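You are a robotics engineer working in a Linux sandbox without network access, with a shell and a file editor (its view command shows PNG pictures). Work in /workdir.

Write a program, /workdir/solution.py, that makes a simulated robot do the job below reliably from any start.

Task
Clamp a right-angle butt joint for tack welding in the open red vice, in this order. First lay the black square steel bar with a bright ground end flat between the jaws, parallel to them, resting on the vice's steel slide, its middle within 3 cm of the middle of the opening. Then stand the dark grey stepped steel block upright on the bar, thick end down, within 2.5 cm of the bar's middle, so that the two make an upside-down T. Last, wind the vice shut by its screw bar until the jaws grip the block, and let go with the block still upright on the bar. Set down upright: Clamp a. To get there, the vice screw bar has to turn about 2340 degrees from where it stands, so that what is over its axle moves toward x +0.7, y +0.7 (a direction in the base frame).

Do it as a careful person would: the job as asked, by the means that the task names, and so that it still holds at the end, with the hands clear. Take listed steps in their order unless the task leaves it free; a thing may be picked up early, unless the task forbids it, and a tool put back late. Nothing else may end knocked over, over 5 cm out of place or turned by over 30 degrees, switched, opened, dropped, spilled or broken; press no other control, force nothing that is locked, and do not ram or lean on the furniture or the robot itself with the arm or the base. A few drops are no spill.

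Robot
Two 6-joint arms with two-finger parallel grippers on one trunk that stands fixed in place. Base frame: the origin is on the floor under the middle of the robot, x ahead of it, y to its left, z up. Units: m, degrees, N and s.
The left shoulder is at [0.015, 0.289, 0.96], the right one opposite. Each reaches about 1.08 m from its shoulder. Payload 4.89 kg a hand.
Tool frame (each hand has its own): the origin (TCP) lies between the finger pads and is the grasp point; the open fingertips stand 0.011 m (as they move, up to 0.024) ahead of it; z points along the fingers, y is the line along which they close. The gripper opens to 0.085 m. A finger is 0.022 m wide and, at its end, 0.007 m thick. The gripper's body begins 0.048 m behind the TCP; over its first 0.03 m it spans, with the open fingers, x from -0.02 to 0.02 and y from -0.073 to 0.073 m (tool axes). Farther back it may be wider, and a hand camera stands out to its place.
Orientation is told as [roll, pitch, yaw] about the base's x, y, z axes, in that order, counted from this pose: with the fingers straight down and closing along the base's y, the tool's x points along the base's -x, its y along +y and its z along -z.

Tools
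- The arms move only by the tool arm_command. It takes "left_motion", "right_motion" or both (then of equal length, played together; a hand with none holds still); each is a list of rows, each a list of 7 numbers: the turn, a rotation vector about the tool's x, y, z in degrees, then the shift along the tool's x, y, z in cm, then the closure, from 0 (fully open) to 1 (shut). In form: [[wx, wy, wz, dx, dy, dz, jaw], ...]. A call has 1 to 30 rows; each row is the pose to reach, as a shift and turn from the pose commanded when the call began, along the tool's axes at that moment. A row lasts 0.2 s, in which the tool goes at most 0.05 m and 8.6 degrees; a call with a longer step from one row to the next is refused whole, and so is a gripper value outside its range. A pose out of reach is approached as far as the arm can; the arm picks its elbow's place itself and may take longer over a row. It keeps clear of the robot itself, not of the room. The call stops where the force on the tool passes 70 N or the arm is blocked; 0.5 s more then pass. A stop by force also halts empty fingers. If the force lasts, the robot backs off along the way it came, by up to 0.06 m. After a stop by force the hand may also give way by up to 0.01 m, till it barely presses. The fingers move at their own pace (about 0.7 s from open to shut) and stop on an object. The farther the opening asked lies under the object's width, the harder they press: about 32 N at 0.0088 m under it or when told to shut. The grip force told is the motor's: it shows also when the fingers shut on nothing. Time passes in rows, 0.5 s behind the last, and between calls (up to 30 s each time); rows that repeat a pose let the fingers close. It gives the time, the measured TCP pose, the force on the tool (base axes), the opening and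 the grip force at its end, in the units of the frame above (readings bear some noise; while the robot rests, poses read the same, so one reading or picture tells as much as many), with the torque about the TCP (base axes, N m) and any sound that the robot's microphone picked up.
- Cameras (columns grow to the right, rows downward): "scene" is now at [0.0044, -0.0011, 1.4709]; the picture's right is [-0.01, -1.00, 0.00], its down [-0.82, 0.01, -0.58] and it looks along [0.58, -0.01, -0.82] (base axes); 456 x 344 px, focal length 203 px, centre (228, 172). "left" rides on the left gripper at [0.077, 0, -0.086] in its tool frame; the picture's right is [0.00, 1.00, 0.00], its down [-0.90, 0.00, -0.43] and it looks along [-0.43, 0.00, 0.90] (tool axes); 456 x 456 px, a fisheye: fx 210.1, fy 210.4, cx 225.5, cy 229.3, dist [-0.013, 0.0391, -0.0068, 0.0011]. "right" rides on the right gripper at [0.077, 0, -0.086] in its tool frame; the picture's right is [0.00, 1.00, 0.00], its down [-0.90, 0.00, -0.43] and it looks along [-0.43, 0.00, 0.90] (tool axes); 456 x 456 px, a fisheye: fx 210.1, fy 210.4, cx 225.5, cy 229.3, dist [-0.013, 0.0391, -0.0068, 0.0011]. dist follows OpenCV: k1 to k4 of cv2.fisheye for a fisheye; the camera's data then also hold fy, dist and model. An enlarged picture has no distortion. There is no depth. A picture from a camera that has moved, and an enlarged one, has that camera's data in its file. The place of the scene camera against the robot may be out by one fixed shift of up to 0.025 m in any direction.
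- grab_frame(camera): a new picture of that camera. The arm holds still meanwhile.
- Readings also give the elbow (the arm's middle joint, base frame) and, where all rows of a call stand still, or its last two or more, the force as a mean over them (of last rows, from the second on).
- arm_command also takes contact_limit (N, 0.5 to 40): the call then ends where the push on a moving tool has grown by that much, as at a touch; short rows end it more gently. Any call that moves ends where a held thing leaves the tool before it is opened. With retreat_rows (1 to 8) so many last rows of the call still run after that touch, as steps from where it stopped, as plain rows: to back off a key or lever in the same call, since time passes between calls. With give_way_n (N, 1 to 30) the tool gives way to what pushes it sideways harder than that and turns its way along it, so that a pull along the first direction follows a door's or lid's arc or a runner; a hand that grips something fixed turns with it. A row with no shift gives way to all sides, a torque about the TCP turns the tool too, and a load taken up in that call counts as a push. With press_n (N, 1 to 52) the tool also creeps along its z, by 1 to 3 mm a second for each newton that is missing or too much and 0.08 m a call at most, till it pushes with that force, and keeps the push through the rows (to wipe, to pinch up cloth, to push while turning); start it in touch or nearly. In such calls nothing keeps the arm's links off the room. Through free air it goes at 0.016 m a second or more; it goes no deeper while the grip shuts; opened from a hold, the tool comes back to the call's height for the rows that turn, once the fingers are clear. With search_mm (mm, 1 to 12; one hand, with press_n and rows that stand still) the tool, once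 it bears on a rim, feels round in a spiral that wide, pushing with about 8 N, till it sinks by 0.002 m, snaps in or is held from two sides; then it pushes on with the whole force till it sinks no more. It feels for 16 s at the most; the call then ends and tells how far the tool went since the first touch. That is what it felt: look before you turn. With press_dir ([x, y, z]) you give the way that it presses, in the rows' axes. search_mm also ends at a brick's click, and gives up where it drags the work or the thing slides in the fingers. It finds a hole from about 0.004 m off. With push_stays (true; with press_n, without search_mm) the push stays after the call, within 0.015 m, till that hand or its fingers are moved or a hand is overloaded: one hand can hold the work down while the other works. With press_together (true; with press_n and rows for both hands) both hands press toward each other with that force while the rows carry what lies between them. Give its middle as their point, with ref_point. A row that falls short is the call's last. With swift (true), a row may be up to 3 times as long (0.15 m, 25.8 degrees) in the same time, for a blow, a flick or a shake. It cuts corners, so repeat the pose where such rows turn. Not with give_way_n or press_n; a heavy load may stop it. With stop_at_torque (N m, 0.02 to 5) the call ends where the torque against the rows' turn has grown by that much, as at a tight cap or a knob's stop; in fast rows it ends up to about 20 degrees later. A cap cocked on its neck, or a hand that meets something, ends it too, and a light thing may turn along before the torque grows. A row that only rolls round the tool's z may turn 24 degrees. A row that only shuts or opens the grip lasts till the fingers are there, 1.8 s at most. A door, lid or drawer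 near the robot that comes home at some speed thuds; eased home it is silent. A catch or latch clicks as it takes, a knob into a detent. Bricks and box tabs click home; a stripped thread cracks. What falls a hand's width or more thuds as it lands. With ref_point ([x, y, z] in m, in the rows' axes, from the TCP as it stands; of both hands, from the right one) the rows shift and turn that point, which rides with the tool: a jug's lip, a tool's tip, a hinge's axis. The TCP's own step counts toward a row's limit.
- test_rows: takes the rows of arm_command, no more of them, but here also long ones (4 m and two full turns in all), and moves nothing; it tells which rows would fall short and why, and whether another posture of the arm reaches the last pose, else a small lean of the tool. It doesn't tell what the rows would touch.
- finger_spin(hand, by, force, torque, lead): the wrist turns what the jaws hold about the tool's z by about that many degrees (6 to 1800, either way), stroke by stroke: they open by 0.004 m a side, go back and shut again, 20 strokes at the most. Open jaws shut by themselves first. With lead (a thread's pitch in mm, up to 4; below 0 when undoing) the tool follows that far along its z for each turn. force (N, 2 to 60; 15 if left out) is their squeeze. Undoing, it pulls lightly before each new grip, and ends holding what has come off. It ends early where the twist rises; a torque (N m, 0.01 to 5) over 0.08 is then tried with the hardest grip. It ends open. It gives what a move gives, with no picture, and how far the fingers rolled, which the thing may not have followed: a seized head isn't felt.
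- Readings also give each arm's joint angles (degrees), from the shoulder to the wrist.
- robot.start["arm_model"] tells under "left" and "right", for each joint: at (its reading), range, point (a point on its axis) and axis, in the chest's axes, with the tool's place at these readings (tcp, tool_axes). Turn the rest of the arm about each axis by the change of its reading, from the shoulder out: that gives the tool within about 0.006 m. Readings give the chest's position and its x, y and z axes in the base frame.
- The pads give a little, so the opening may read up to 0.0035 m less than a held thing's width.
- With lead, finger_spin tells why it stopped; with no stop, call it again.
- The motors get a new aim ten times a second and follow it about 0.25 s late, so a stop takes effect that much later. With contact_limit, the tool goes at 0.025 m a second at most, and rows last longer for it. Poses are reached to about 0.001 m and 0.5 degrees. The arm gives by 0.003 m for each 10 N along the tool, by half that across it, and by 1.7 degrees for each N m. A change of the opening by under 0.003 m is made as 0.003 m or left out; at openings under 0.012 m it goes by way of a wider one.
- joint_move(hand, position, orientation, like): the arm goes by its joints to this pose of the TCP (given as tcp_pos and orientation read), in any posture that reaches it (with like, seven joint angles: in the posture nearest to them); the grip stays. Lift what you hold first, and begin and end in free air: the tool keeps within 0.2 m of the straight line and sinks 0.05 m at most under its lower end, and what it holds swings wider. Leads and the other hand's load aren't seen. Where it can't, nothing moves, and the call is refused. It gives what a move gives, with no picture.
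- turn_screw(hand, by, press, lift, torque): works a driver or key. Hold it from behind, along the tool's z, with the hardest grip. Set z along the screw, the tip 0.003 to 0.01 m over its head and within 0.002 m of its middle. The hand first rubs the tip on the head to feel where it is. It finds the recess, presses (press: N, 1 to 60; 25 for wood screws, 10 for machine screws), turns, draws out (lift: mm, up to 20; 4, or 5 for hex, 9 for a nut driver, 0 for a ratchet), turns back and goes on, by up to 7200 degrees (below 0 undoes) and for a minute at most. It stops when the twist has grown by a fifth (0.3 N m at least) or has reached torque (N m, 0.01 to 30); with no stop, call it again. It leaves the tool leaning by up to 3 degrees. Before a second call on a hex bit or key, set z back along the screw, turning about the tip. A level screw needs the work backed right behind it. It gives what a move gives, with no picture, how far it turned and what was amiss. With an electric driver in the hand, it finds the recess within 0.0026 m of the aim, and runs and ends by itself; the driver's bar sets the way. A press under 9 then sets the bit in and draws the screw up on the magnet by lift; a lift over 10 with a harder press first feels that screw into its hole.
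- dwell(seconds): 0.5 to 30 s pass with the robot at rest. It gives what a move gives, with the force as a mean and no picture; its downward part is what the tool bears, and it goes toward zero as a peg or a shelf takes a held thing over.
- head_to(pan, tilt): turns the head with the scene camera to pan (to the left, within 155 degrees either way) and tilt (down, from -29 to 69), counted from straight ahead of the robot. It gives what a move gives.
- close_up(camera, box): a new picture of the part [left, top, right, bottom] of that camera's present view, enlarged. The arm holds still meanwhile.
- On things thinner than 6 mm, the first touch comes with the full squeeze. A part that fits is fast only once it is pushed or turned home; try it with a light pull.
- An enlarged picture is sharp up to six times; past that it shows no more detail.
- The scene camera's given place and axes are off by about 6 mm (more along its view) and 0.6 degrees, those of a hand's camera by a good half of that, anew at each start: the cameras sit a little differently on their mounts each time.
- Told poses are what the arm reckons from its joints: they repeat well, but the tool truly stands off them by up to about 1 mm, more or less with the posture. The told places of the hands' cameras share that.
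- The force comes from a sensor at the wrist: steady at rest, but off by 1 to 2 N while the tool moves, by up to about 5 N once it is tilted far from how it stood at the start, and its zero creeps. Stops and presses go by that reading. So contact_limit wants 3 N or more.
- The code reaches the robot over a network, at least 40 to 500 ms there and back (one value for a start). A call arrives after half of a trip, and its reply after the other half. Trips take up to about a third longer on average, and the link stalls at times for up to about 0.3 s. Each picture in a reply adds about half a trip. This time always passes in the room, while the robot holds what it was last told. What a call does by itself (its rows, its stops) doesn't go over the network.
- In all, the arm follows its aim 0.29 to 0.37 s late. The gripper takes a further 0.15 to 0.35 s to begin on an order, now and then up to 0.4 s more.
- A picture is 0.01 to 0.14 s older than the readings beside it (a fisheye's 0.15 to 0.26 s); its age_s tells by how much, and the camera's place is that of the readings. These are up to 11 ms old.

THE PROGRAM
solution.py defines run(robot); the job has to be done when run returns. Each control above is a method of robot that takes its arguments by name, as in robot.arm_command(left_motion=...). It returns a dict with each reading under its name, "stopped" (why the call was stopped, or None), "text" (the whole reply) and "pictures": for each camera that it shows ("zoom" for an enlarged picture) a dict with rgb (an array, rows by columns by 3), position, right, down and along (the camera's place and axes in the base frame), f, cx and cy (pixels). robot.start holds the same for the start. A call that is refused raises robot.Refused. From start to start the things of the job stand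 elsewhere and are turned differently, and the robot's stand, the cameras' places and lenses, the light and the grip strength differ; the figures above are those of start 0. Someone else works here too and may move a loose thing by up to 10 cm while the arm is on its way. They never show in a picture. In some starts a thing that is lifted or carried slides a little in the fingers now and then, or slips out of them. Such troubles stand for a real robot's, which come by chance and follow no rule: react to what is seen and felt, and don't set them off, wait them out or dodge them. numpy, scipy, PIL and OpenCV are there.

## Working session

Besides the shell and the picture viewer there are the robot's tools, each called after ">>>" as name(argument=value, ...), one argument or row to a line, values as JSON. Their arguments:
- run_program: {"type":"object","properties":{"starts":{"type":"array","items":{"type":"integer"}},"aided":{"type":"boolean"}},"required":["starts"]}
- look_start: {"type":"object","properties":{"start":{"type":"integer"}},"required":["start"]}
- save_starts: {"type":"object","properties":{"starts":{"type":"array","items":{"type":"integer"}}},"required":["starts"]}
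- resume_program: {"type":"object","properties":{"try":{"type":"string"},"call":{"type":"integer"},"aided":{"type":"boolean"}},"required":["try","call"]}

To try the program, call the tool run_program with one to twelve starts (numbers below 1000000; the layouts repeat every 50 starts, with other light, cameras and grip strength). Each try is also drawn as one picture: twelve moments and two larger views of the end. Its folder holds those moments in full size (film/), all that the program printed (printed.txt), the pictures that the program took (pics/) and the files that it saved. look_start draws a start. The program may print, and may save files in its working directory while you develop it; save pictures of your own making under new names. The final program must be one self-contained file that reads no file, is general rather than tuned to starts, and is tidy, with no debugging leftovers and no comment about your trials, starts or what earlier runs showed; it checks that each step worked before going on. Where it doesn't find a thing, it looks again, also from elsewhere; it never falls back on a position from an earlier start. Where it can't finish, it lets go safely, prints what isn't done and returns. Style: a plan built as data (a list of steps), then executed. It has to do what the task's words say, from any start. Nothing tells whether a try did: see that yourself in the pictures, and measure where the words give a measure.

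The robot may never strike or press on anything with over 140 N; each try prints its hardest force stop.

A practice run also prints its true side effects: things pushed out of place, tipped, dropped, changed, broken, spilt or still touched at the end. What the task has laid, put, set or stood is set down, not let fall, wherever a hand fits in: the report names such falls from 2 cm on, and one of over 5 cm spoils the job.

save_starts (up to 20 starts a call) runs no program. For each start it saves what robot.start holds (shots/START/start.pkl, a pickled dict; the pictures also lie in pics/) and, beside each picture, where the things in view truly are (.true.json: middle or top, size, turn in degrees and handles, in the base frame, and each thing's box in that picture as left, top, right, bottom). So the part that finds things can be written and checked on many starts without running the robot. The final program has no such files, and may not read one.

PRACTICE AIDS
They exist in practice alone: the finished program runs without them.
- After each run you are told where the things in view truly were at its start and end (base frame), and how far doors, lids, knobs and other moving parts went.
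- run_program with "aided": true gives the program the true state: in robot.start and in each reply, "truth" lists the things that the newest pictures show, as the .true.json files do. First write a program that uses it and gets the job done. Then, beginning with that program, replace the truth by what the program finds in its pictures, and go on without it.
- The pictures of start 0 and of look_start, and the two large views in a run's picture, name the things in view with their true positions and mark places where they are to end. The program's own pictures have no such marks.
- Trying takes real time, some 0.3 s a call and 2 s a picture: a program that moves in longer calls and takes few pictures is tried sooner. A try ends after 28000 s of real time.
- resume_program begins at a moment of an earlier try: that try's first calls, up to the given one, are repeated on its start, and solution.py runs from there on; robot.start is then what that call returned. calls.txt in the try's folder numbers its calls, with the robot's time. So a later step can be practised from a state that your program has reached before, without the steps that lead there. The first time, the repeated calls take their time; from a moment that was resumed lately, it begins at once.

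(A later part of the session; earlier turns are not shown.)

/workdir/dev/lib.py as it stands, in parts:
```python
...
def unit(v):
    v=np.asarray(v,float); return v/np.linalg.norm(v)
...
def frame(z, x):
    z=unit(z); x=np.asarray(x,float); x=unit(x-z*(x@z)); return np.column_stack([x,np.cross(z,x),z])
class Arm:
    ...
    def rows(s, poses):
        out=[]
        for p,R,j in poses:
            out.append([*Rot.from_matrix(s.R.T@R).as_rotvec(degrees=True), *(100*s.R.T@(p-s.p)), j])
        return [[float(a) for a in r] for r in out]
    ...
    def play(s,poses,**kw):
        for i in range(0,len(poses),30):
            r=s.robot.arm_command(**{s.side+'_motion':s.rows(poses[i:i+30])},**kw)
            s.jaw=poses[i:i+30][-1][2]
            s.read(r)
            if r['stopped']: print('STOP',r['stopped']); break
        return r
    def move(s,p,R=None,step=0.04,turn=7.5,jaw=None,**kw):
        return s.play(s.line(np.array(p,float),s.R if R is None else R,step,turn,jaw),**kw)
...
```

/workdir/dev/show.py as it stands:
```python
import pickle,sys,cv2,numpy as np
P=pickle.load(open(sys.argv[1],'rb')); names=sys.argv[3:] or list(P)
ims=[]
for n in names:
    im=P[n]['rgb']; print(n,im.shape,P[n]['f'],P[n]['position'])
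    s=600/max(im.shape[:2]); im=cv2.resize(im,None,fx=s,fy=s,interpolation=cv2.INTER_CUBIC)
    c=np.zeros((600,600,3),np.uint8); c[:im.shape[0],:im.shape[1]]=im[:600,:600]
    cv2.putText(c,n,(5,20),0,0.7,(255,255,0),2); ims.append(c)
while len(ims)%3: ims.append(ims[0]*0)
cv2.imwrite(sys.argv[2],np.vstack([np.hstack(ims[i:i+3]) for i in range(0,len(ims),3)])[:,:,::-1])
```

>>> run_program(
  starts=[0,10,18],
  aided=true,
)

```text
start 0: the program ran to its end; ended at 11 s after 19 calls; force stops 0; side effects: none; picture: runs/006_start0/film.png
truly, at the start (base frame, m): ground steel billet middle [0.828, -0.255, 0.736], turned -45.0 degrees; vice jaw middle [0.544, -0.007, 0.79], slid to 0.07 (shut 0.0, open 0.08); spare clamp jaw middle [0.794, 0.11, 0.763], turned -76.0 degrees; vice screw bar middle [0.491, 0.046, 0.766], turned to 4200.0 degrees (shut 0.0, open 200.0); current dial middle [0.846, -0.337, 0.83], turned to 0.0 degrees (shut 0.0, open 180.0); welder power switch middle [0.916, -0.266, 0.83], turned to 0.0 degrees (shut 0.0, open 90.0); hand welding shield middle [1.025, -0.459, 1.039], turned -135.0 degrees
truly, at the end (base frame, m): ground steel billet middle [0.828, -0.255, 0.736], turned -45.0 degrees; vice jaw middle [0.544, -0.007, 0.79], slid to 0.07 (shut 0.0, open 0.08); spare clamp jaw middle [0.794, 0.11, 0.763], turned -76.0 degrees; vice screw bar middle [0.491, 0.046, 0.766], turned to 4200.0 degrees (shut 0.0, open 200.0); current dial middle [0.846, -0.337, 0.83], turned to 0.0 degrees (shut 0.0, open 180.0); welder power switch middle [0.916, -0.266, 0.83], turned to 0.0 degrees (shut 0.0, open 90.0); hand welding shield middle [1.025, -0.459, 1.039], turned -135.0 degrees
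truly, parts that move: vice jaw slides from 0 (shut) to 80 (open) mm: 70 at the start, 70 to 70 on the way, 70 at the end; vice screw bar turns from 0 (shut) to 200 (open) degrees: 4200 at the start, 4200 to 4200 on the way, 4200 at the end; current dial turns from 0 (shut) to 180 (open) degrees: 0 at the start, 0 to 0 on the way, 0 at the end; welder power switch turns from 0 (shut) to 90 (open) degrees: 0 at the start, 0 to 0 on the way, 0 at the end
54.0, -14.9]
    0.05 left hand would fall short: row 1, 2, 3, 4, 5, 6, 7, 8, 9, 10, 11, 12, 13, 14, 15, 16, 17, 18, 19 (row 1: joint 4 at its end (1 is at the shoulder); short by 0.007 m and 19.0 degrees; another posture of the arm reaches the last pose)
    0.0 left hand would fall short: row 1, 2, 3, 4, 5, 6, 7, 8, 9, 10, 11, 12, 13, 14, 15, 16, 17, 18, 19 (row 1: joint 4 at its end (1 is at the shoulder); short by 0.053 m and 19.0 degrees; no clear posture reaches the last pose from here; it does with the tool turned by [8.0, 7.0, -11.0] degrees about the base axes)
{'stopped': None, 'text': 'left hand would fall short: row 1, 2, 3, 4, 5, 6, 7, 8, 9, 10, 11, 12, 13, 14, 15, 16, 17, 18, 19 (row 1: joint 4 at its end (1 is at the shoulder); short by 0.053 m and 19.0 degrees; no clear posture reaches the last pose from here; it does with the tool turned by [8.0, 7.0, -11.0] degrees about the base axes)', 'left hand would fall short': 'row 1, 2, 3, 4, 5, 6, 7, 8, 9, 10, 11, 12, 13, 14, 15, 16, 17, 18, 19 (row 1: joint 4 at its end (1 is at the shoulder); short by 0.053 m and 19.0 degrees; no clear posture reaches the last pose from here; it does with the tool turned by [8.0, 7.0, -11.0] degrees about the base axes)', 'truth': [{'name': 'ground steel billet', 'centre': [0.828, -0.255, 0.736], 'size': [0.033, 0.099, 0.033],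 'yaw': -45.0, 'tilt': 0, 'foot_top_z': [0.72, 0.753]}, {'name': 'vice jaw', 'centre': [0.544, -0.007, 0.79], 'moves': 'slides', 'axis': [-0.71, 0.71, 0.0], 'now': 0.07, 'shut_open': [0.0, 0.08]}, {'name': 'spare clamp jaw', 'centre': [0.794, 0.11, 0.763], 'size': [0.032, 0.036, 0.087], 'yaw': -76.0, 'tilt': 0, 'foot_top_z': [0.72, 0.807]}, {'name': 'vice screw bar', 'centre': [0.491, 0.046, 0.766], 'handles': [[0.49, 0.047, 0.766]], 'moves': 'turns', 'axis': [0.71, -0.71, 0.0], 'pivot': [0.503, 0.035, 0.766], 'now': 4200.0, 'shut_open': [0.0, 200.0]}, {'name': 'current dial', 'centre': [0.846, -0.337, 0.83], 'handles': [[0.842, -0.332, 0.83]], 'moves': 'turns', 'axis': [0.71, -0.71, 0.0], 'pivot': [0.853, -0.343, 0.83], 'now': 0.0, 'shut_open': [0.0, 180.0]}, {'name': 'welder power switch', 'centre': [0.916, -0.266, 0.83], 'handles': [[0.912, -0.261, 0.83]], 'moves': 'turns', 'axis': [0.71, -0.71, 0.0], 'pivot': [0.924, -0.273, 0.83], 'now': 0.0, 'shut_open': [0.0, 90.0]}, {'name': 'hand welding shield', 'centre': [1.025, -0.459, 1.039], 'size': [0.21, 0.26, 0.098], 'yaw': -135.0, 'tilt': 0, 'foot_top_z': [0.99, 1.087]}], 'pictures': {}}

start 10: the program ran to its end; ended at 13 s after 19 calls; force stops 0; side effects: none; picture: runs/006_start10/film.png
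truly, at the start (base frame, m): ground steel billet middle [0.762, -0.178, 0.736], turned -45.0 degrees; vice jaw middle [0.473, -0.077, 0.79], slid to 0.07 (shut 0.0, open 0.08); spare clamp jaw middle [0.655, -0.027, 0.763], turned -165.0 degrees; vice screw bar middle [0.421, -0.025, 0.766], turned to 4200.0 degrees (shut 0.0, open 200.0); current dial middle [0.775, -0.407, 0.83], turned to 0.0 degrees (shut 0.0, open 180.0); welder power switch middle [0.846, -0.336, 0.83], turned to 0.0 degrees (shut 0.0, open 90.0); hand welding shield middle [0.955, -0.53, 1.039], turned -135.0 degrees
truly, at the end (base frame, m): ground steel billet middle [0.762, -0.178, 0.736], turned -45.0 degrees; vice jaw middle [0.473, -0.077, 0.79], slid to 0.07 (shut 0.0, open 0.08); spare clamp jaw middle [0.655, -0.027, 0.763], turned -165.0 degrees; vice screw bar middle [0.421, -0.025, 0.766], turned to 4200.0 degrees (shut 0.0, open 200.0); current dial middle [0.775, -0.407, 0.83], turned to 0.0 degrees (shut 0.0, open 180.0); welder power switch middle [0.846, -0.336, 0.83], turned to 0.0 degrees (shut 0.0, open 90.0); hand welding shield middle [0.955, -0.53, 1.039], turned -135.0 degrees
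truly, parts that move: vice jaw slides from 0 (shut) to 80 (open) mm: 70 at the start, 70 to 70 on the way, 70 at the end; vice screw bar turns from 0 (shut) to 200 (open) degrees: 4200 at the start, 4200 to 4200 on the way, 4200 at the end; current dial turns from 0 (shut) to 180 (open) degrees: 0 at the start, 0 to 0 on the way, 0 at the end; welder power switch turns from 0 (shut) to 90 (open) degrees: 0 at the start, 0 to 0 on the way, 0 at the end
, 4, 5, 6, 7, 8, 9, 10, 11, 12, 13, 14, 15, 16, 17, 18, 19 (row 1: the arm would meet the robot's body; short by 0.009 m and 28.0 degrees; no clear posture reaches the last pose from here; it does with the tool turned by [8.0, 7.0, -11.0] degrees about the base axes)
    0.0 left hand would fall short: row 1, 2, 3, 4, 5, 6, 7, 8, 9, 10, 11, 12, 13, 14, 15, 16, 17, 18, 19 (row 1: the arm would meet the robot's body; short by 0.057 m and 28.0 degrees; no clear posture reaches the last pose from here; it does with the tool turned by [8.0, 7.0, -11.0] degrees about the base axes)
{'stopped': None, 'text': "left hand would fall short: row 1, 2, 3, 4, 5, 6, 7, 8, 9, 10, 11, 12, 13, 14, 15, 16, 17, 18, 19 (row 1: the arm would meet the robot's body; short by 0.057 m and 28.0 degrees; no clear posture reaches the last pose from here; it does with the tool turned by [8.0, 7.0, -11.0] degrees about the base axes)", 'left hand would fall short': "row 1, 2, 3, 4, 5, 6, 7, 8, 9, 10, 11, 12, 13, 14, 15, 16, 17, 18, 19 (row 1: the arm would meet the robot's body; short by 0.057 m and 28.0 degrees; no clear posture reaches the last pose from here; it does with the tool turned by [8.0, 7.0, -11.0] degrees about the base axes)", 'truth': [{'name': 'ground steel billet', 'centre': [0.762, -0.178, 0.736], 'size': [0.033, 0.099, 0.033], 'yaw':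 -45.0, 'tilt': 0, 'foot_top_z': [0.72, 0.753]}, {'name': 'vice jaw', 'centre': [0.473, -0.077, 0.79], 'moves': 'slides', 'axis': [-0.71, 0.71, 0.0], 'now': 0.07, 'shut_open': [0.0, 0.08]}, {'name': 'spare clamp jaw', 'centre': [0.655, -0.027, 0.763], 'size': [0.032, 0.036, 0.087], 'yaw': -165.0, 'tilt': 0, 'foot_top_z': [0.72, 0.807]}, {'name': 'vice screw bar', 'centre': [0.421, -0.025, 0.766], 'handles': [[0.419, -0.023, 0.766]], 'moves': 'turns', 'axis': [0.71, -0.71, 0.0], 'pivot': [0.432, -0.036, 0.766], 'now': 4200.0, 'shut_open': [0.0, 200.0]}, {'name': 'current dial', 'centre': [0.775, -0.407, 0.83], 'handles': [[0.771, -0.403, 0.83]], 'moves': 'turns', 'axis': [0.71, -0.71, 0.0], 'pivot': [0.782, -0.414, 0.83], 'now': 0.0, 'shut_open': [0.0, 180.0]}, {'name': 'welder power switch', 'centre': [0.846, -0.336, 0.83], 'handles': [[0.842, -0.332, 0.83]], 'moves': 'turns', 'axis': [0.71, -0.71, 0.0], 'pivot': [0.853, -0.343, 0.83], 'now': 0.0, 'shut_open': [0.0, 90.0]}, {'name': 'hand welding shield', 'centre': [0.955, -0.53, 1.039], 'size': [0.21, 0.26, 0.098], 'yaw': -135.0, 'tilt': 0, 'foot_top_z': [0.99, 1.087]}], 'pictures': {}}

start 18: the program ran to its end; ended at 11 s after 19 calls; force stops 0; side effects: none; picture: runs/006_start18/film.png
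truly, at the start (base frame, m): ground steel billet middle [0.876, -0.072, 0.736], turned -45.0 degrees; vice jaw middle [0.615, -0.077, 0.79], slid to 0.07 (shut 0.0, open 0.08); spare clamp jaw middle [1.017, 0.193, 0.763], turned 149.0 degrees; vice screw bar middle [0.562, -0.025, 0.766], turned to 4200.0 degrees (shut 0.0, open 200.0); current dial middle [0.917, -0.407, 0.83], turned to 0.0 degrees (shut 0.0, open 180.0); welder power switch middle [0.987, -0.336, 0.83], turned to 0.0 degrees (shut 0.0, open 90.0)
truly, at the end (base frame, m): ground steel billet middle [0.876, -0.072, 0.736], turned -45.0 degrees; vice jaw middle [0.615, -0.077, 0.79], slid to 0.07 (shut 0.0, open 0.08); spare clamp jaw middle [1.017, 0.193, 0.763], turned 149.0 degrees; vice screw bar middle [0.562, -0.025, 0.766], turned to 4200.0 degrees (shut 0.0, open 200.0); current dial middle [0.917, -0.407, 0.83], turned to 0.0 degrees (shut 0.0, open 180.0); welder power switch middle [0.987, -0.336, 0.83], turned to 0.0 degrees (shut 0.0, open 90.0)
truly, parts that move: vice jaw slides from 0 (shut) to 80 (open) mm: 70 at the start, 70 to 70 on the way, 70 at the end; vice screw bar turns from 0 (shut) to 200 (open) degrees: 4200 at the start, 4200 to 4200 on the way, 4200 at the end; current dial turns from 0 (shut) to 180 (open) degrees: 0 at the start, 0 to 0 on the way, 0 at the end; welder power switch turns from 0 (shut) to 90 (open) degrees: 0 at the start, 0 to 0 on the way, 0 at the end

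tilt 5 [ 0.00081767 -0.00081767  0.00200826] [16.2, 64.1, 0.0, 126.2, 272.4, 61.6, -3.6]
    0.05 left hand would fall short: row 6, 7, 8, 9, 10, 11, 12, 13, 14, 15, 16, 17, 18 (row 6: joint 4 at its end (1 is at the shoulder); short by 0.023 m and 1.0 degrees; another posture of the arm reaches the last pose)
    0.0 every row is in reach
tilt 0 [ 0.00198225 -0.00078225  0.004     ] [15.8, 64.4, 0.0, 125.8, 272.8, 60.7, -3.8]
    0.05 left hand would fall short: row 1, 2, 3, 4, 5, 6, 7, 8, 9, 10, 11, 12, 13, 14, 15, 16, 17, 18, 19 (row 1: joint 4 at its end (1 is at the shoulder); short by 0.007 m and 6.0 degrees; no clear posture reaches the last pose from here; it does with the tool turned by [7.0, 7.0, -11.0] degrees about the base axes)
    0.0 left hand would fall short: row 8, 9, 10, 11, 12, 13, 14, 15 (row 8: joint 4 at its end (1 is at the shoulder); short by 0.023 m and 0.0 degrees; another posture of the arm reaches the last pose)
{'stopped': None, 'text': 'left hand would fall short: row 8, 9, 10, 11, 12, 13, 14, 15 (row 8: joint 4 at its end (1 is at the shoulder); short by 0.023 m and 0.0 degrees; another posture of the arm reaches the last pose)', 'left hand would fall short': 'row 8, 9, 10, 11, 12, 13, 14, 15 (row 8: joint 4 at its end (1 is at the shoulder); short by 0.023 m and 0.0 degrees; another posture of the arm reaches the last pose)', 'truth': [{'name': 'ground steel billet', 'centre': [0.876, -0.072, 0.736], 'size': [0.033, 0.099, 0.033], 'yaw': -45.0, 'tilt': 0, 'foot_top_z': [0.72, 0.753]}, {'name': 'vice jaw', 'centre': [0.615, -0.077, 0.79], 'moves': 'slides', 'axis': [-0.71, 0.71, 0.0], 'now': 0.07, 'shut_open': [0.0, 0.08]}, {'name': 'spare clamp jaw', 'centre': [1.017, 0.193, 0.763], 'size': [0.032, 0.036, 0.087], 'yaw': 149.0, 'tilt': 0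, 'foot_top_z': [0.72, 0.807]}, {'name': 'vice screw bar', 'centre': [0.562, -0.025, 0.766], 'handles': [[0.561, -0.023, 0.766]], 'moves': 'turns', 'axis': [0.71, -0.71, 0.0], 'pivot': [0.573, -0.036, 0.766], 'now': 4200.0, 'shut_open': [0.0, 200.0]}, {'name': 'current dial', 'centre': [0.917, -0.407, 0.83], 'handles': [[0.912, -0.403, 0.83]], 'moves': 'turns', 'axis': [0.71, -0.71, 0.0], 'pivot': [0.924, -0.414, 0.83], 'now': 0.0, 'shut_open': [0.0, 180.0]}, {'name': 'welder power switch', 'centre': [0.987, -0.336, 0.83], 'handles': [[0.983, -0.332, 0.83]], 'moves': 'turns', 'axis': [0.71, -0.71, 0.0], 'pivot': [0.994, -0.343, 0.83], 'now': 0.0, 'shut_open': [0.0, 90.0]}], 'pictures': {}}
```

```bash
cd /workdir; for s in 0 10 18; do echo == $s; grep -v '^{' runs/006_start$s/printed.txt | sed -E 's/row ([0-9]+, )+/rows../' | cut -c1-170; done
```

```text
== 0
tilt 45 [ 1.16882454e-05 -1.16882454e-05  5.29437252e-04] [13.8, 26.4, 0.0, 148.6, 215.5, 68.6, -23.1]
    0.05 every row is in reach
    0.0 every row is in reach
tilt 35 [ 0.00011316  0.00018684 -0.00026583] [10.1, 39.3, 0.0, 150.6, 239.3, 61.8, -22.0]
    0.05 left hand would fall short: rows..17 (row 12: the arm would meet the robot's body; short by 0.008 m and 0.0 degrees; another posture of the arm reaches the last 
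    0.0 every row is in reach
tilt 25 [-0.00010776 -0.00079224 -0.00014284] [7.6, 53.5, 0.0, 149.2, 262.6, 56.8, -17.7]
    0.05 left hand would fall short: rows..19 (row 12: joint 4 at its end (1 is at the shoulder); short by 0.023 m and 1.0 degrees; another posture of the arm reaches the
    0.0 every row is in reach
tilt 15 [ 0.00040399 -0.00040399  0.00228834] [6.0, 60.1, 0.0, 147.3, 273.1, 53.8, -15.0]
    0.05 left hand would fall short: rows..19 (row 1: joint 4 at its end (1 is at the shoulder); short by 0.007 m and 4.0 degrees; another posture of the arm reaches the 
    0.0 left hand would fall short: rows..14 (row 9: joint 4 at its end (1 is at the shoulder); short by 0.013 m and 1.0 degrees; another posture of the arm reaches the l
tilt 5 [ 0.00201767 -0.00081767  0.00650826] [6.0, 60.0, 0.0, 147.1, 272.9, 53.8, -15.0]
    0.05 left hand would fall short: rows..19 (row 1: joint 4 at its end (1 is at the shoulder); short by 0.007 m and 14.0 degrees; another posture of the arm reaches the
    0.0 left hand would fall short: rows..19 (row 1: joint 4 at its end (1 is at the shoulder); short by 0.052 m and 13.0 degrees; no clear posture reaches the last pose 
tilt 0 [ 0.00328225 -0.00218225  0.0084    ] [6.2, 59.8, 0.0, 146.9, 272.5, 54.0, -14.9]
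    0.05 left hand would fall short: rows..19 (row 1: joint 4 at its end (1 is at the shoulder); short by 0.007 m and 19.0 degrees; another posture of the arm reaches the
    0.0 left hand would fall short: rows..19 (row 1: joint 4 at its end (1 is at the shoulder); short by 0.053 m and 19.0 degrees; no clear posture reaches the last pose 
== 10
tilt 45 [ 0.00011169 -0.00041169  0.00032944] [31.4, 27.7, 0.0, 147.4, 219.1, 80.3, -9.5]
    0.05 left hand would fall short: rows..15 (row 9: the arm would meet the robot's body; short by 0.017 m and 0.0 degrees; another posture of the arm reaches the last p
    0.0 left hand would fall short: rows..14 (row 12: the arm would meet the robot's body; short by 0.024 m and 0.0 degrees; another posture of the arm reaches the last p
tilt 35 [-8.68405864e-05  8.68405864e-05 -5.65834472e-04] [30.0, 40.5, 0.0, 149.0, 243.7, 77.9, -8.8]
    0.05 left hand would fall short: rows..18 (row 7: the arm would meet the robot's body; short by 0.018 m and 0.0 degrees; another posture of the arm reaches the last p
    0.0 left hand would fall short: rows..18 (row 11: the arm would meet the robot's body; short by 0.017 m and 0.0 degrees; another posture of the arm reaches the last p
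tilt 25 [ 0.00059224 -0.00059224  0.00105716] [29.0, 50.1, 0.0, 148.2, 259.9, 75.8, -7.4]
    0.05 left hand would fall short: rows..19 (row 1: the arm would meet the robot's body; short by 0.01 m and 2.0 degrees; no clear posture reaches the last pose from he
    0.0 left hand would fall short: rows..19 (row 12: the arm would meet the robot's body; short by 0.021 m and 0.0 degrees; another posture of the arm reaches the last p
tilt 15 [ 0.00160399 -0.00150399  0.00498834] [28.9, 50.1, 0.0, 148.2, 260.1, 75.8, -7.4]
    0.05 left hand would fall short: rows..19 (row 1: the arm would meet the robot's body; short by 0.008 m and 12.0 degrees; another posture of the arm reaches the last 
    0.0 left hand would fall short: rows..19 (row 1: the arm would meet the robot's body; short by 0.058 m and 12.0 degrees; another posture of the arm reaches the last p
tilt 5 [ 0.00211767 -0.00201767  0.00910826] [28.9, 50.1, 0.0, 148.2, 260.1, 75.8, -7.4]
    0.05 left hand would fall short: rows..19 (row 1: the arm would meet the robot's body; short by 0.008 m and 22.0 degrees; no clear posture reaches the last pose from 
    0.0 left hand would fall short: rows..19 (row 1: the arm would meet the robot's body; short by 0.057 m and 22.0 degrees; no clear posture reaches the last pose from h
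tilt 0 [ 0.00218225 -0.00208225  0.0112    ] [28.9, 50.1, 0.0, 148.2, 260.1, 75.8, -7.4]
    0.05 left hand would fall short: rows..19 (row 1: the arm would meet the robot's body; short by 0.009 m and 28.0 degrees; no clear posture reaches the last pose from 
    0.0 left hand would fall short: rows..19 (row 1: the arm would meet the robot's body; short by 0.057 m and 28.0 degrees; no clear posture reaches the last pose from h
== 18
tilt 45 [0.00051169 0.00028831 0.00032944] [21.3, 31.4, 0.0, 132.3, 206.4, 73.6, -17.4]
    0.05 every row is in reach
    0.0 every row is in reach
tilt 35 [ 1.13159414e-04 -1.31594136e-05 -7.65834472e-04] [19.5, 39.1, 0.0, 134.3, 225.3, 69.4, -15.3]
    0.05 every row is in reach
    0.0 every row is in reach
tilt 25 [-0.00030776  0.00040776  0.00025716] [17.9, 48.7, 0.0, 133.7, 245.1, 65.7, -12.1]
    0.05 every row is in reach
    0.0 every row is in reach
tilt 15 [ 0.00030399 -0.00060399 -0.00021166] [16.8, 57.6, 0.0, 130.5, 261.0, 63.0, -8.0]
    0.05 every row is in reach
    0.0 every row is in reach
tilt 5 [ 0.00081767 -0.00081767  0.00200826] [16.2, 64.1, 0.0, 126.2, 272.4, 61.6, -3.6]
    0.05 left hand would fall short: rows..18 (row 6: joint 4 at its end (1 is at the shoulder); short by 0.023 m and 1.0 degrees; another posture of the arm reaches the 
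    0.0 every row is in reach
tilt 0 [ 0.00198225 -0.00078225  0.004     ] [15.8, 64.4, 0.0, 125.8, 272.8, 60.7, -3.8]
    0.05 left hand would fall short: rows..19 (row 1: joint 4 at its end (1 is at the shoulder); short by 0.007 m and 6.0 degrees; no clear posture reaches the last pose 
    0.0 left hand would fall short: rows..15 (row 8: joint 4 at its end (1 is at the shoulder); short by 0.023 m and 0.0 degrees; another posture of the arm reaches the l
```

```bash
cd /workdir; cat > dev/explore4.py <<'E'
def run(robot):
    T={t['name']:t for t in robot.start['truth']}
    L=Arm(robot,'left'); Rr=Arm(robot,'right')
    a=unit([1,-1,0]); b=unit([1,1,0]); up=np.array([0,0,1.])
    piv=np.array(T['vice screw bar']['pivot']); mid=piv+0.091*a
    pics={}
    def J(w): return 1-w/0.085
    def at(p,z): return np.array([p[0],p[1],z])
    def state(tag,r=None,A=None):
        r=robot.grab_frame(camera='scene'); t={t['name']:t for t in r['truth']}
        s=tag
        for n in ('ground steel billet','spare clamp jaw'):
            if n in t: c=np.array(t[n]['centre']); s+=' | %s a %.1f b %.1f z %.1f yaw %s tilt %s'%(n[:6],(c-piv)@a*1000,(c-piv)@b*1000,c[2]*1000,t[n]['yaw'],t[n]['tilt'])
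        if 'vice screw bar' in t: s+=' scr %s'%t['vice screw bar']['now']
        if A: s+=' F %s w %s z %.4f g %s'%(A.force,A.width,A.p[2],A.last[A.side+'_finger_force'])
        print(s)
    bar=np.array(T['ground steel billet']['centre']); R=frame(-up,-b)
    A=Rr
    A.move(at(bar,0.92),R,jaw=J(0.055)); A.move(at(bar,0.80),R); A.move(at(bar,0.753-0.012+0.0233),R,step=0.01); state('pre',A=A)
    A.move(A.p,R,jaw=1); state('grip',A=A)
    A.move(at(bar,0.80),R,step=0.01); state('lift',A=A)
    A.move(at(bar,0.915),R,step=0.02); A.move(at(mid,0.915),R,step=0.025); state('over',A=A)
    A.move(at(mid,0.842),R,step=0.01); state('low',A=A)
    A.move(at(mid,0.825),R,step=0.001,contact_limit=5); state('down',A=A)
    A.move(A.p,R,jaw=J(0.039)); state('open',A=A)
    A.move(at(mid,0.88),R,step=0.01); A.move(at(mid,0.98),R); state('up',A=A)
    A.move([0.5,-0.35,1.05],frame(-up,[-1,0,0]),jaw=0)
    A=L
    k=np.array(T['spare clamp jaw']['centre']); y=np.radians(T['spare clamp jaw']['yaw']); x=np.array([np.cos(y),np.sin(y),0]); x*=np.sign(x@a)
    R=frame(-up,-x)
    A.move(at(k,0.92),R,jaw=J(0.065)); A.move(at(k,0.72+0.058),R,step=0.02); A.move(A.p,R,jaw=1); state('grip',A=A)
    A.move(at(k,0.80),R,step=0.01); state('lift',A=A)
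    A.move(at(k,0.93),R,step=0.02); R=frame(-up,-a); A.move(at(mid,0.93),R,step=0.025,turn=5); state('over',A=A)
    A.move(at(mid,0.886),R,step=0.01); A.move(at(mid,0.866),R,step=0.001,contact_limit=5); state('down',A=A)
    A.move(A.p,R,jaw=J(0.06)); state('open',A=A)
    A.move(at(mid,1.0),R,step=0.02); state('up',A=A)
    pics['placed']=robot.close_up(camera='left',box=[125,100,325,300])['pictures']['zoom']
    c=piv-0.010*a
    A.move(c-0.08*a+[0,0,0.2],R,jaw=1)
    t,yw=np.radians([22,22]); z=(a*np.cos(yw)-b*np.sin(yw))*np.cos(t)-up*np.sin(t); R=frame(z,-a)
    def pose(f,back=0):
        return c-back*a-0.024*z+0.056*(up*np.cos(np.radians(f))+b*np.sin(np.radians(f)))+a*0.006*max(0,f-10)/360
    A.move(pose(-30,0.05),R); print(A.p-pose(-30,0.05),A.q)
    print(robot.test_rows(left_motion=A.rows([(pose(f),R,1) for f in range(-30,330,15)]))['text'])
    pics['front']=robot.grab_frame(camera='left')['pictures']['left']
    A.move(pose(-30),R,step=0.005,contact_limit=8); state('in',A=A)
    f=-30
    while f<2500:
        st=5 if f<2250 else 2
        r=A.play([(pose(f+st*i),R,1) for i in range(1,19)],contact_limit=15); f+=st*18
        d=A.p+0.024*z-c; ff=np.degrees(np.arctan2(d@b,d@up)); tg=b*np.cos(np.radians(ff))-up*np.sin(np.radians(ff))
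        print(f,round(ff),'Ft %.1f'%(A.force@tg),A.force,r['time_s'],[t['now'] for t in r['truth'] if 'vice' in t['name']])
        if f%360==330: state('turn',A=A)
        if r['stopped']: break
    state('end',A=A)
    pics['tight']=robot.grab_frame(camera='left')['pictures']['left']
    A.move(A.p-tg*0.008,R,step=0.004); A.move(A.p-0.06*a,R,step=0.02); A.move(c-0.08*a+[0,0,0.25],frame(-up,-a)); A.move(at(mid,1.0),jaw=0); state('done',A=A)
    pics['done']=robot.close_up(camera='left',box=[125,100,325,300])['pictures']['zoom']
    pickle.dump(pics,open('pics.pkl','wb'))
E
cat dev/lib.py dev/explore4.py > solution.py
```

```text
(no output)
```

>>> run_program(
  starts=[10],
  aided=true,
)

```text
start 10: the program ran to its end; ended at 212 s after 88 calls; force stops 0; side effects: none; picture: runs/007_start10/film.png
truly, at the start (base frame, m): ground steel billet middle [0.762, -0.178, 0.736], turned -45.0 degrees; vice jaw middle [0.473, -0.077, 0.79], slid to 0.07 (shut 0.0, open 0.08); spare clamp jaw middle [0.655, -0.027, 0.763], turned -165.0 degrees; vice screw bar middle [0.421, -0.025, 0.766], turned to 4200.0 degrees (shut 0.0, open 200.0); current dial middle [0.775, -0.407, 0.83], turned to 0.0 degrees (shut 0.0, open 180.0); welder power switch middle [0.846, -0.336, 0.83], turned to 0.0 degrees (shut 0.0, open 90.0); hand welding shield middle [0.955, -0.53, 1.039], turned -135.0 degrees
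truly, at the end (base frame, m): ground steel billet middle [0.518, -0.121, 0.798], turned -45.0 degrees; vice jaw middle [0.502, -0.106, 0.79], slid to 0.0295 (shut 0.0, open 0.08); spare clamp jaw middle [0.511, -0.115, 0.858], turned 135.0 degrees; vice screw bar middle [0.449, -0.053, 0.766], turned to 1770.1 degrees (shut 0.0, open 200.0); current dial middle [0.775, -0.407, 0.83], turned to 0.0 degrees (shut 0.0, open 180.0); welder power switch middle [0.846, -0.336, 0.83], turned to 0.0 degrees (shut 0.0, open 90.0)
truly, parts that move: vice jaw slides from 0 (shut) to 80 (open) mm: 70 at the start, 29.5 to 70 on the way, 29.5 at the end; vice screw bar turns from 0 (shut) to 200 (open) degrees: 4200 at the start, 1770.1 to 4200 on the way, 1770.1 at the end; current dial turns from 0 (shut) to 180 (open) degrees: 0 at the start, 0 to 0 on the way, 0 at the end; welder power switch turns from 0 (shut) to 90 (open) degrees: 0 at the start, 0 to 0 on the way, 0 at the end; welding tool arm slides from 0 (shut) to 68 (open) mm: -0 at the start, -0 to -0 on the way, -0 at the end; torch trigger slides from 0 (shut) to 6 (open) mm: -0 at the start, -0 to -0 on the way, -0 at the end; welding arm outer link turns from 0 (shut) to -200 (open) degrees: 0 at the start, 0 to 0 on the way, 0 at the end

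turn | ground a 102.5 b 0.7 z 798.0 yaw -45.0 tilt 0 | spare  a 101.8 b -0.0 z 858.0 yaw 135.0 tilt 0 scr 3516.1 F [-1.5 -1.  -2.7] w 0.0 z 0.8242 g 28.9
780 60 Ft -0.2 [-0.4 -0.8 -0.2] 106.9 [0.0572, 3434.6]
870 149 Ft -2.0 [ 2.9  0.8 -0.4] 111.4 [0.0558, 3346.2]
960 -120 Ft -3.5 [ 0.6  0.6 -3.6] 115.8 [0.0541, 3245.8]
1050 -30 Ft -2.2 [ 0.  -1.8 -2.2] 120.3 [0.0526, 3156.1]
turn | ground a 108.2 b 0.7 z 798.0 yaw -45.0 tilt 0 | spare  a 108.2 b 0.7 z 858.0 yaw 135.0 tilt 0 scr 3156.1 F [ 0.  -1.8 -2.2] w 0.0 z 0.8240 g 28.8
1140 60 Ft -0.9 [ 0.4 -2.   0.4] 125.1 [0.0512, 3074.3]
1230 149 Ft -1.2 [ 2.7 -0.7 -0.1] 129.5 [0.0498, 2986.1]
1320 -120 Ft -3.9 [ 0.8  0.4 -4. ] 134.0 [0.0481, 2886.7]
1410 -30 Ft -3.1 [-0.7 -1.7 -3.3] 138.5 [0.0466, 2795.5]
turn | ground a 114.6 b -0.0 z 798.0 yaw -45.0 tilt 0 | spare  a 111.7 b -0.0 z 858.0 yaw 135.0 tilt 0 scr 2795.5 F [-0.7 -1.7 -3.3] w 0.0 z 0.8233 g 29.3
1500 59 Ft -0.2 [ 0.  -1.4 -0.4] 143.2 [0.0453, 2715.1]
1590 150 Ft -1.1 [ 2.6  0.1 -1.1] 147.7 [0.0437, 2624.8]
1680 -121 Ft -4.0 [ 2.4  0.5 -3.4] 152.2 [0.0421, 2526.5]
1770 -31 Ft -2.9 [-0.5 -1.6 -3.1] 156.7 [0.0406, 2437.2]
turn | ground a 120.9 b 0.7 z 798.0 yaw -45.0 tilt 0 | spare  a 111.7 b -0.0 z 858.0 yaw 135.0 tilt 0 scr 2437.2 F [-0.5 -1.6 -3.1] w 0.0 z 0.8237 g 28.7
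1860 60 Ft -0.5 [ 0.6 -1.3  0.3] 161.5 [0.0392, 2354.6]
1950 150 Ft -1.6 [ 3.5 -0.4 -0.6] 166.0 [0.0378, 2265.7]
2040 -120 Ft -4.2 [ 0.9  1.1 -4. ] 170.4 [0.0361, 2165.2]
2130 -31 Ft -3.4 [-0.9 -2.1 -3. ] 174.9 [0.0346, 2076.8]
turn | ground a 120.9 b 0.7 z 798.0 yaw -45.0 tilt 0 | spare  a 111.7 b -0.0 z 858.0 yaw 135.0 tilt 0 scr 2076.0 F [-0.9 -2.1 -3. ] w 0.0 z 0.8235 g 28.9
2220 61 Ft -0.6 [ 0.2 -2.2 -0.1] 179.7 [0.0332, 1994.6]
2310 149 Ft -1.9 [ 3.9  0.  -1. ] 184.2 [0.0318, 1906.0]
2346 -174 Ft -2.6 [ 2.   1.4 -1.7] 188.7 [0.0311, 1867.4]
2382 -139 Ft -4.1 [ 2.6  0.6 -3.7] 193.1 [0.0304, 1826.4]
2418 -103 Ft -4.4 [ 0.8  1.4 -4.2] 197.6 [0.0298, 1788.2]
STOP stopped in row 13 (left hand): the force on the tool changed by as much as was asked; the commanded pose now lies on the row's line, as far along as the tool got
2454 -84 Ft -2.1 [ 0.8 -1.  -2.1] 200.9 [0.0295, 1770.1]
end | ground a 120.9 b 0.7 z 798.0 yaw -45.0 tilt 0 | spare  a 111.7 b -0.0 z 858.0 yaw 135.0 tilt 0 scr 1770.1 F [ 0.8 -1.  -2.1] w 0.0 z 0.7806 g 29.2
done | ground a 120.9 b 0.7 z 798.0 yaw -45.0 tilt 0 | spare  a 111.7 b -0.0 z 858.0 yaw 135.0 tilt 0 scr 1770.1 F [-0.6  0.1 -0.3] w 0.0851 z 1.0009 g 0.1
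```

```bash
cd /workdir; head -28 runs/007_start10/printed.txt | cut -c1-200; python3 dev/show.py runs/007_start10/pics.pkl dev/m1.png
```

```text
pre | ground a 333.8 b 132.9 z 736.0 yaw -45.0 tilt 0 | spare  a 151.3 b 164.0 z 763.0 yaw -165.0 tilt 0 scr 4200.0 F [-0.1  0.1  0.2] w 0.055 z 0.7643 g 0.0
grip | ground a 333.8 b 132.9 z 736.0 yaw -45.0 tilt 0 | spare  a 151.3 b 164.0 z 763.0 yaw -165.0 tilt 0 scr 4200.0 F [-0.6  0.6  0. ] w 0.0333 z 0.7639 g 36.1
lift | ground a 333.8 b 131.5 z 773.0 yaw -45.0 tilt 0 | spare  a 151.3 b 164.0 z 763.0 yaw -165.0 tilt 0 scr 4200.0 F [ 0.7  0.2 -7.9] w 0.0333 z 0.8000 g 35.6
over | ground a 91.2 b -0.7 z 887.0 yaw -45.0 tilt 0 | spare  a 151.3 b 164.0 z 763.0 yaw -165.0 tilt 0 scr 4200.0 F [ 0.5  0.1 -8.3] w 0.0333 z 0.9143 g 35.5
low | ground a 91.9 b -0.0 z 815.0 yaw -45.0 tilt 0 | spare  a 151.3 b 164.0 z 763.0 yaw -165.0 tilt 0 scr 4200.0 F [-0.1  0.1 -7.7] w 0.0326 z 0.8423 g 35.9
STOP stopped in row 18 (right hand): the force on the tool changed by as much as was asked; the commanded pose now lies on the row's line, as far along as the tool got
down | ground a 91.2 b 0.7 z 800.0 yaw -45.0 tilt 0 | spare  a 151.3 b 164.0 z 763.0 yaw -165.0 tilt 0 scr 4200.0 F [ 0.  -0.4 -5.4] w 0.0326 z 0.8276 g 36.2
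open | ground a 91.2 b 0.7 z 798.0 yaw -45.0 tilt 0 | spare  a 151.3 b 164.0 z 763.0 yaw -165.0 tilt 0 scr 4200.0 F [1.7 0.  1.8] w 0.0387 z 0.8285 g 0.0
up | ground a 91.2 b 0.7 z 798.0 yaw -45.0 tilt 0 | spare  a 151.3 b 164.0 z 763.0 yaw -165.0 tilt 0 scr 4200.0 F [ 0.1 -0.2 -0.1] w 0.0387 z 0.9802 g 0.0
grip | ground a 91.2 b 0.7 z 798.0 yaw -45.0 tilt 0 | spare  a 152.0 b 163.3 z 763.0 yaw -165.0 tilt 0 scr 4200.0 F [-0.5  0.2  0.4] w 0.0358 z 0.7785 g 35.8
lift | ground a 91.2 b 0.7 z 798.0 yaw -45.0 tilt 0 | spare  a 151.3 b 164.0 z 785.0 yaw -165.0 tilt 0 scr 4200.0 F [-0.1 -0.3 -7.3] w 0.0358 z 0.7997 g 35.8
over | ground a 91.2 b 0.7 z 798.0 yaw -45.0 tilt 0 | spare  a 90.5 b 0.0 z 915.0 yaw 135.0 tilt 1 scr 4200.0 F [-0.1  0.1 -6.5] w 0.0358 z 0.9298 g 36.1
STOP stopped in row 17 (left hand): the force on the tool changed by as much as was asked; the commanded pose now lies on the row's line, as far along as the tool got
down | ground a 91.2 b 0.7 z 798.0 yaw -45.0 tilt 0 | spare  a 90.5 b 0.0 z 858.0 yaw 135.0 tilt 0 scr 4200.0 F [ 0.3 -0.3 -5.2] w 0.0358 z 0.8734 g 35.6
open | ground a 91.2 b 0.7 z 798.0 yaw -45.0 tilt 0 | spare  a 90.5 b 0.0 z 858.0 yaw 135.0 tilt 0 scr 4200.0 F [-0.1 -0.1  0. ] w 0.0605 z 0.8735 g 0.1
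up | ground a 91.2 b 0.7 z 798.0 yaw -45.0 tilt 0 | spare  a 90.5 b 0.0 z 858.0 yaw 135.0 tilt 0 scr 4200.0 F [ 0.  -0.3 -0.6] w 0.0608 z 0.9997 g 0.0
[-1.79893004e-04 -1.08707141e-05  6.12019146e-04] [17.1, 55.8, 0.0, 145.1, 257.9, 44.7, 22.5]
every row is in reach
in | ground a 91.2 b 0.7 z 798.0 yaw -45.0 tilt 0 | spare  a 90.5 b 0.0 z 858.0 yaw 135.0 tilt 0 scr 4200.0 F [ 1.4 -0.7 -1.3] w 0.0 z 0.8233 g 29.1
60 59 Ft -0.3 [ 0.  -1.2 -0.2] 70.6 [0.0693, 4155.6]
150 149 Ft -1.6 [ 4.2 -1.2 -0.5] 75.0 [0.0678, 4066.1]
240 -120 Ft -3.7 [ 2.2  0.  -3.4] 79.5 [0.0661, 3965.5]
330 -30 Ft -2.7 [-0.6 -2.1 -2.2] 84.0 [0.0646, 3875.4]
turn | ground a 96.9 b 0.7 z 798.0 yaw -45.0 tilt 0 | spare  a 96.2 b -0.0 z 858.0 yaw 135.0 tilt 0 scr 3875.4 F [-0.6 -2.1 -2.2] w 0.0 z 0.8240 g 28.5
420 60 Ft -0.4 [ 0.1 -0.5  0.3] 88.8 [0.0632, 3794.7]
510 150 Ft -2.0 [ 3.8  0.5 -1.2] 93.2 [0.0618, 3705.4]
600 -120 Ft -3.5 [ 1.2  0.9 -3.2] 97.7 [0.0601, 3606.3]
690 -30 Ft -2.9 [-1.5 -1.  -2.7] 102.1 [0.0586, 3516.2]
placed (456, 456, 3) 381.3 [ 0.4427 -0.0465  1.0852]
front (456, 456, 3) 210.1 [0.2712 0.0767 0.8079]
tight (456, 456, 3) 210.1 [ 0.3141 -0.0071  0.7651]
done (456, 456, 3) 381.3 [ 0.4424 -0.0455  1.0861]
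```

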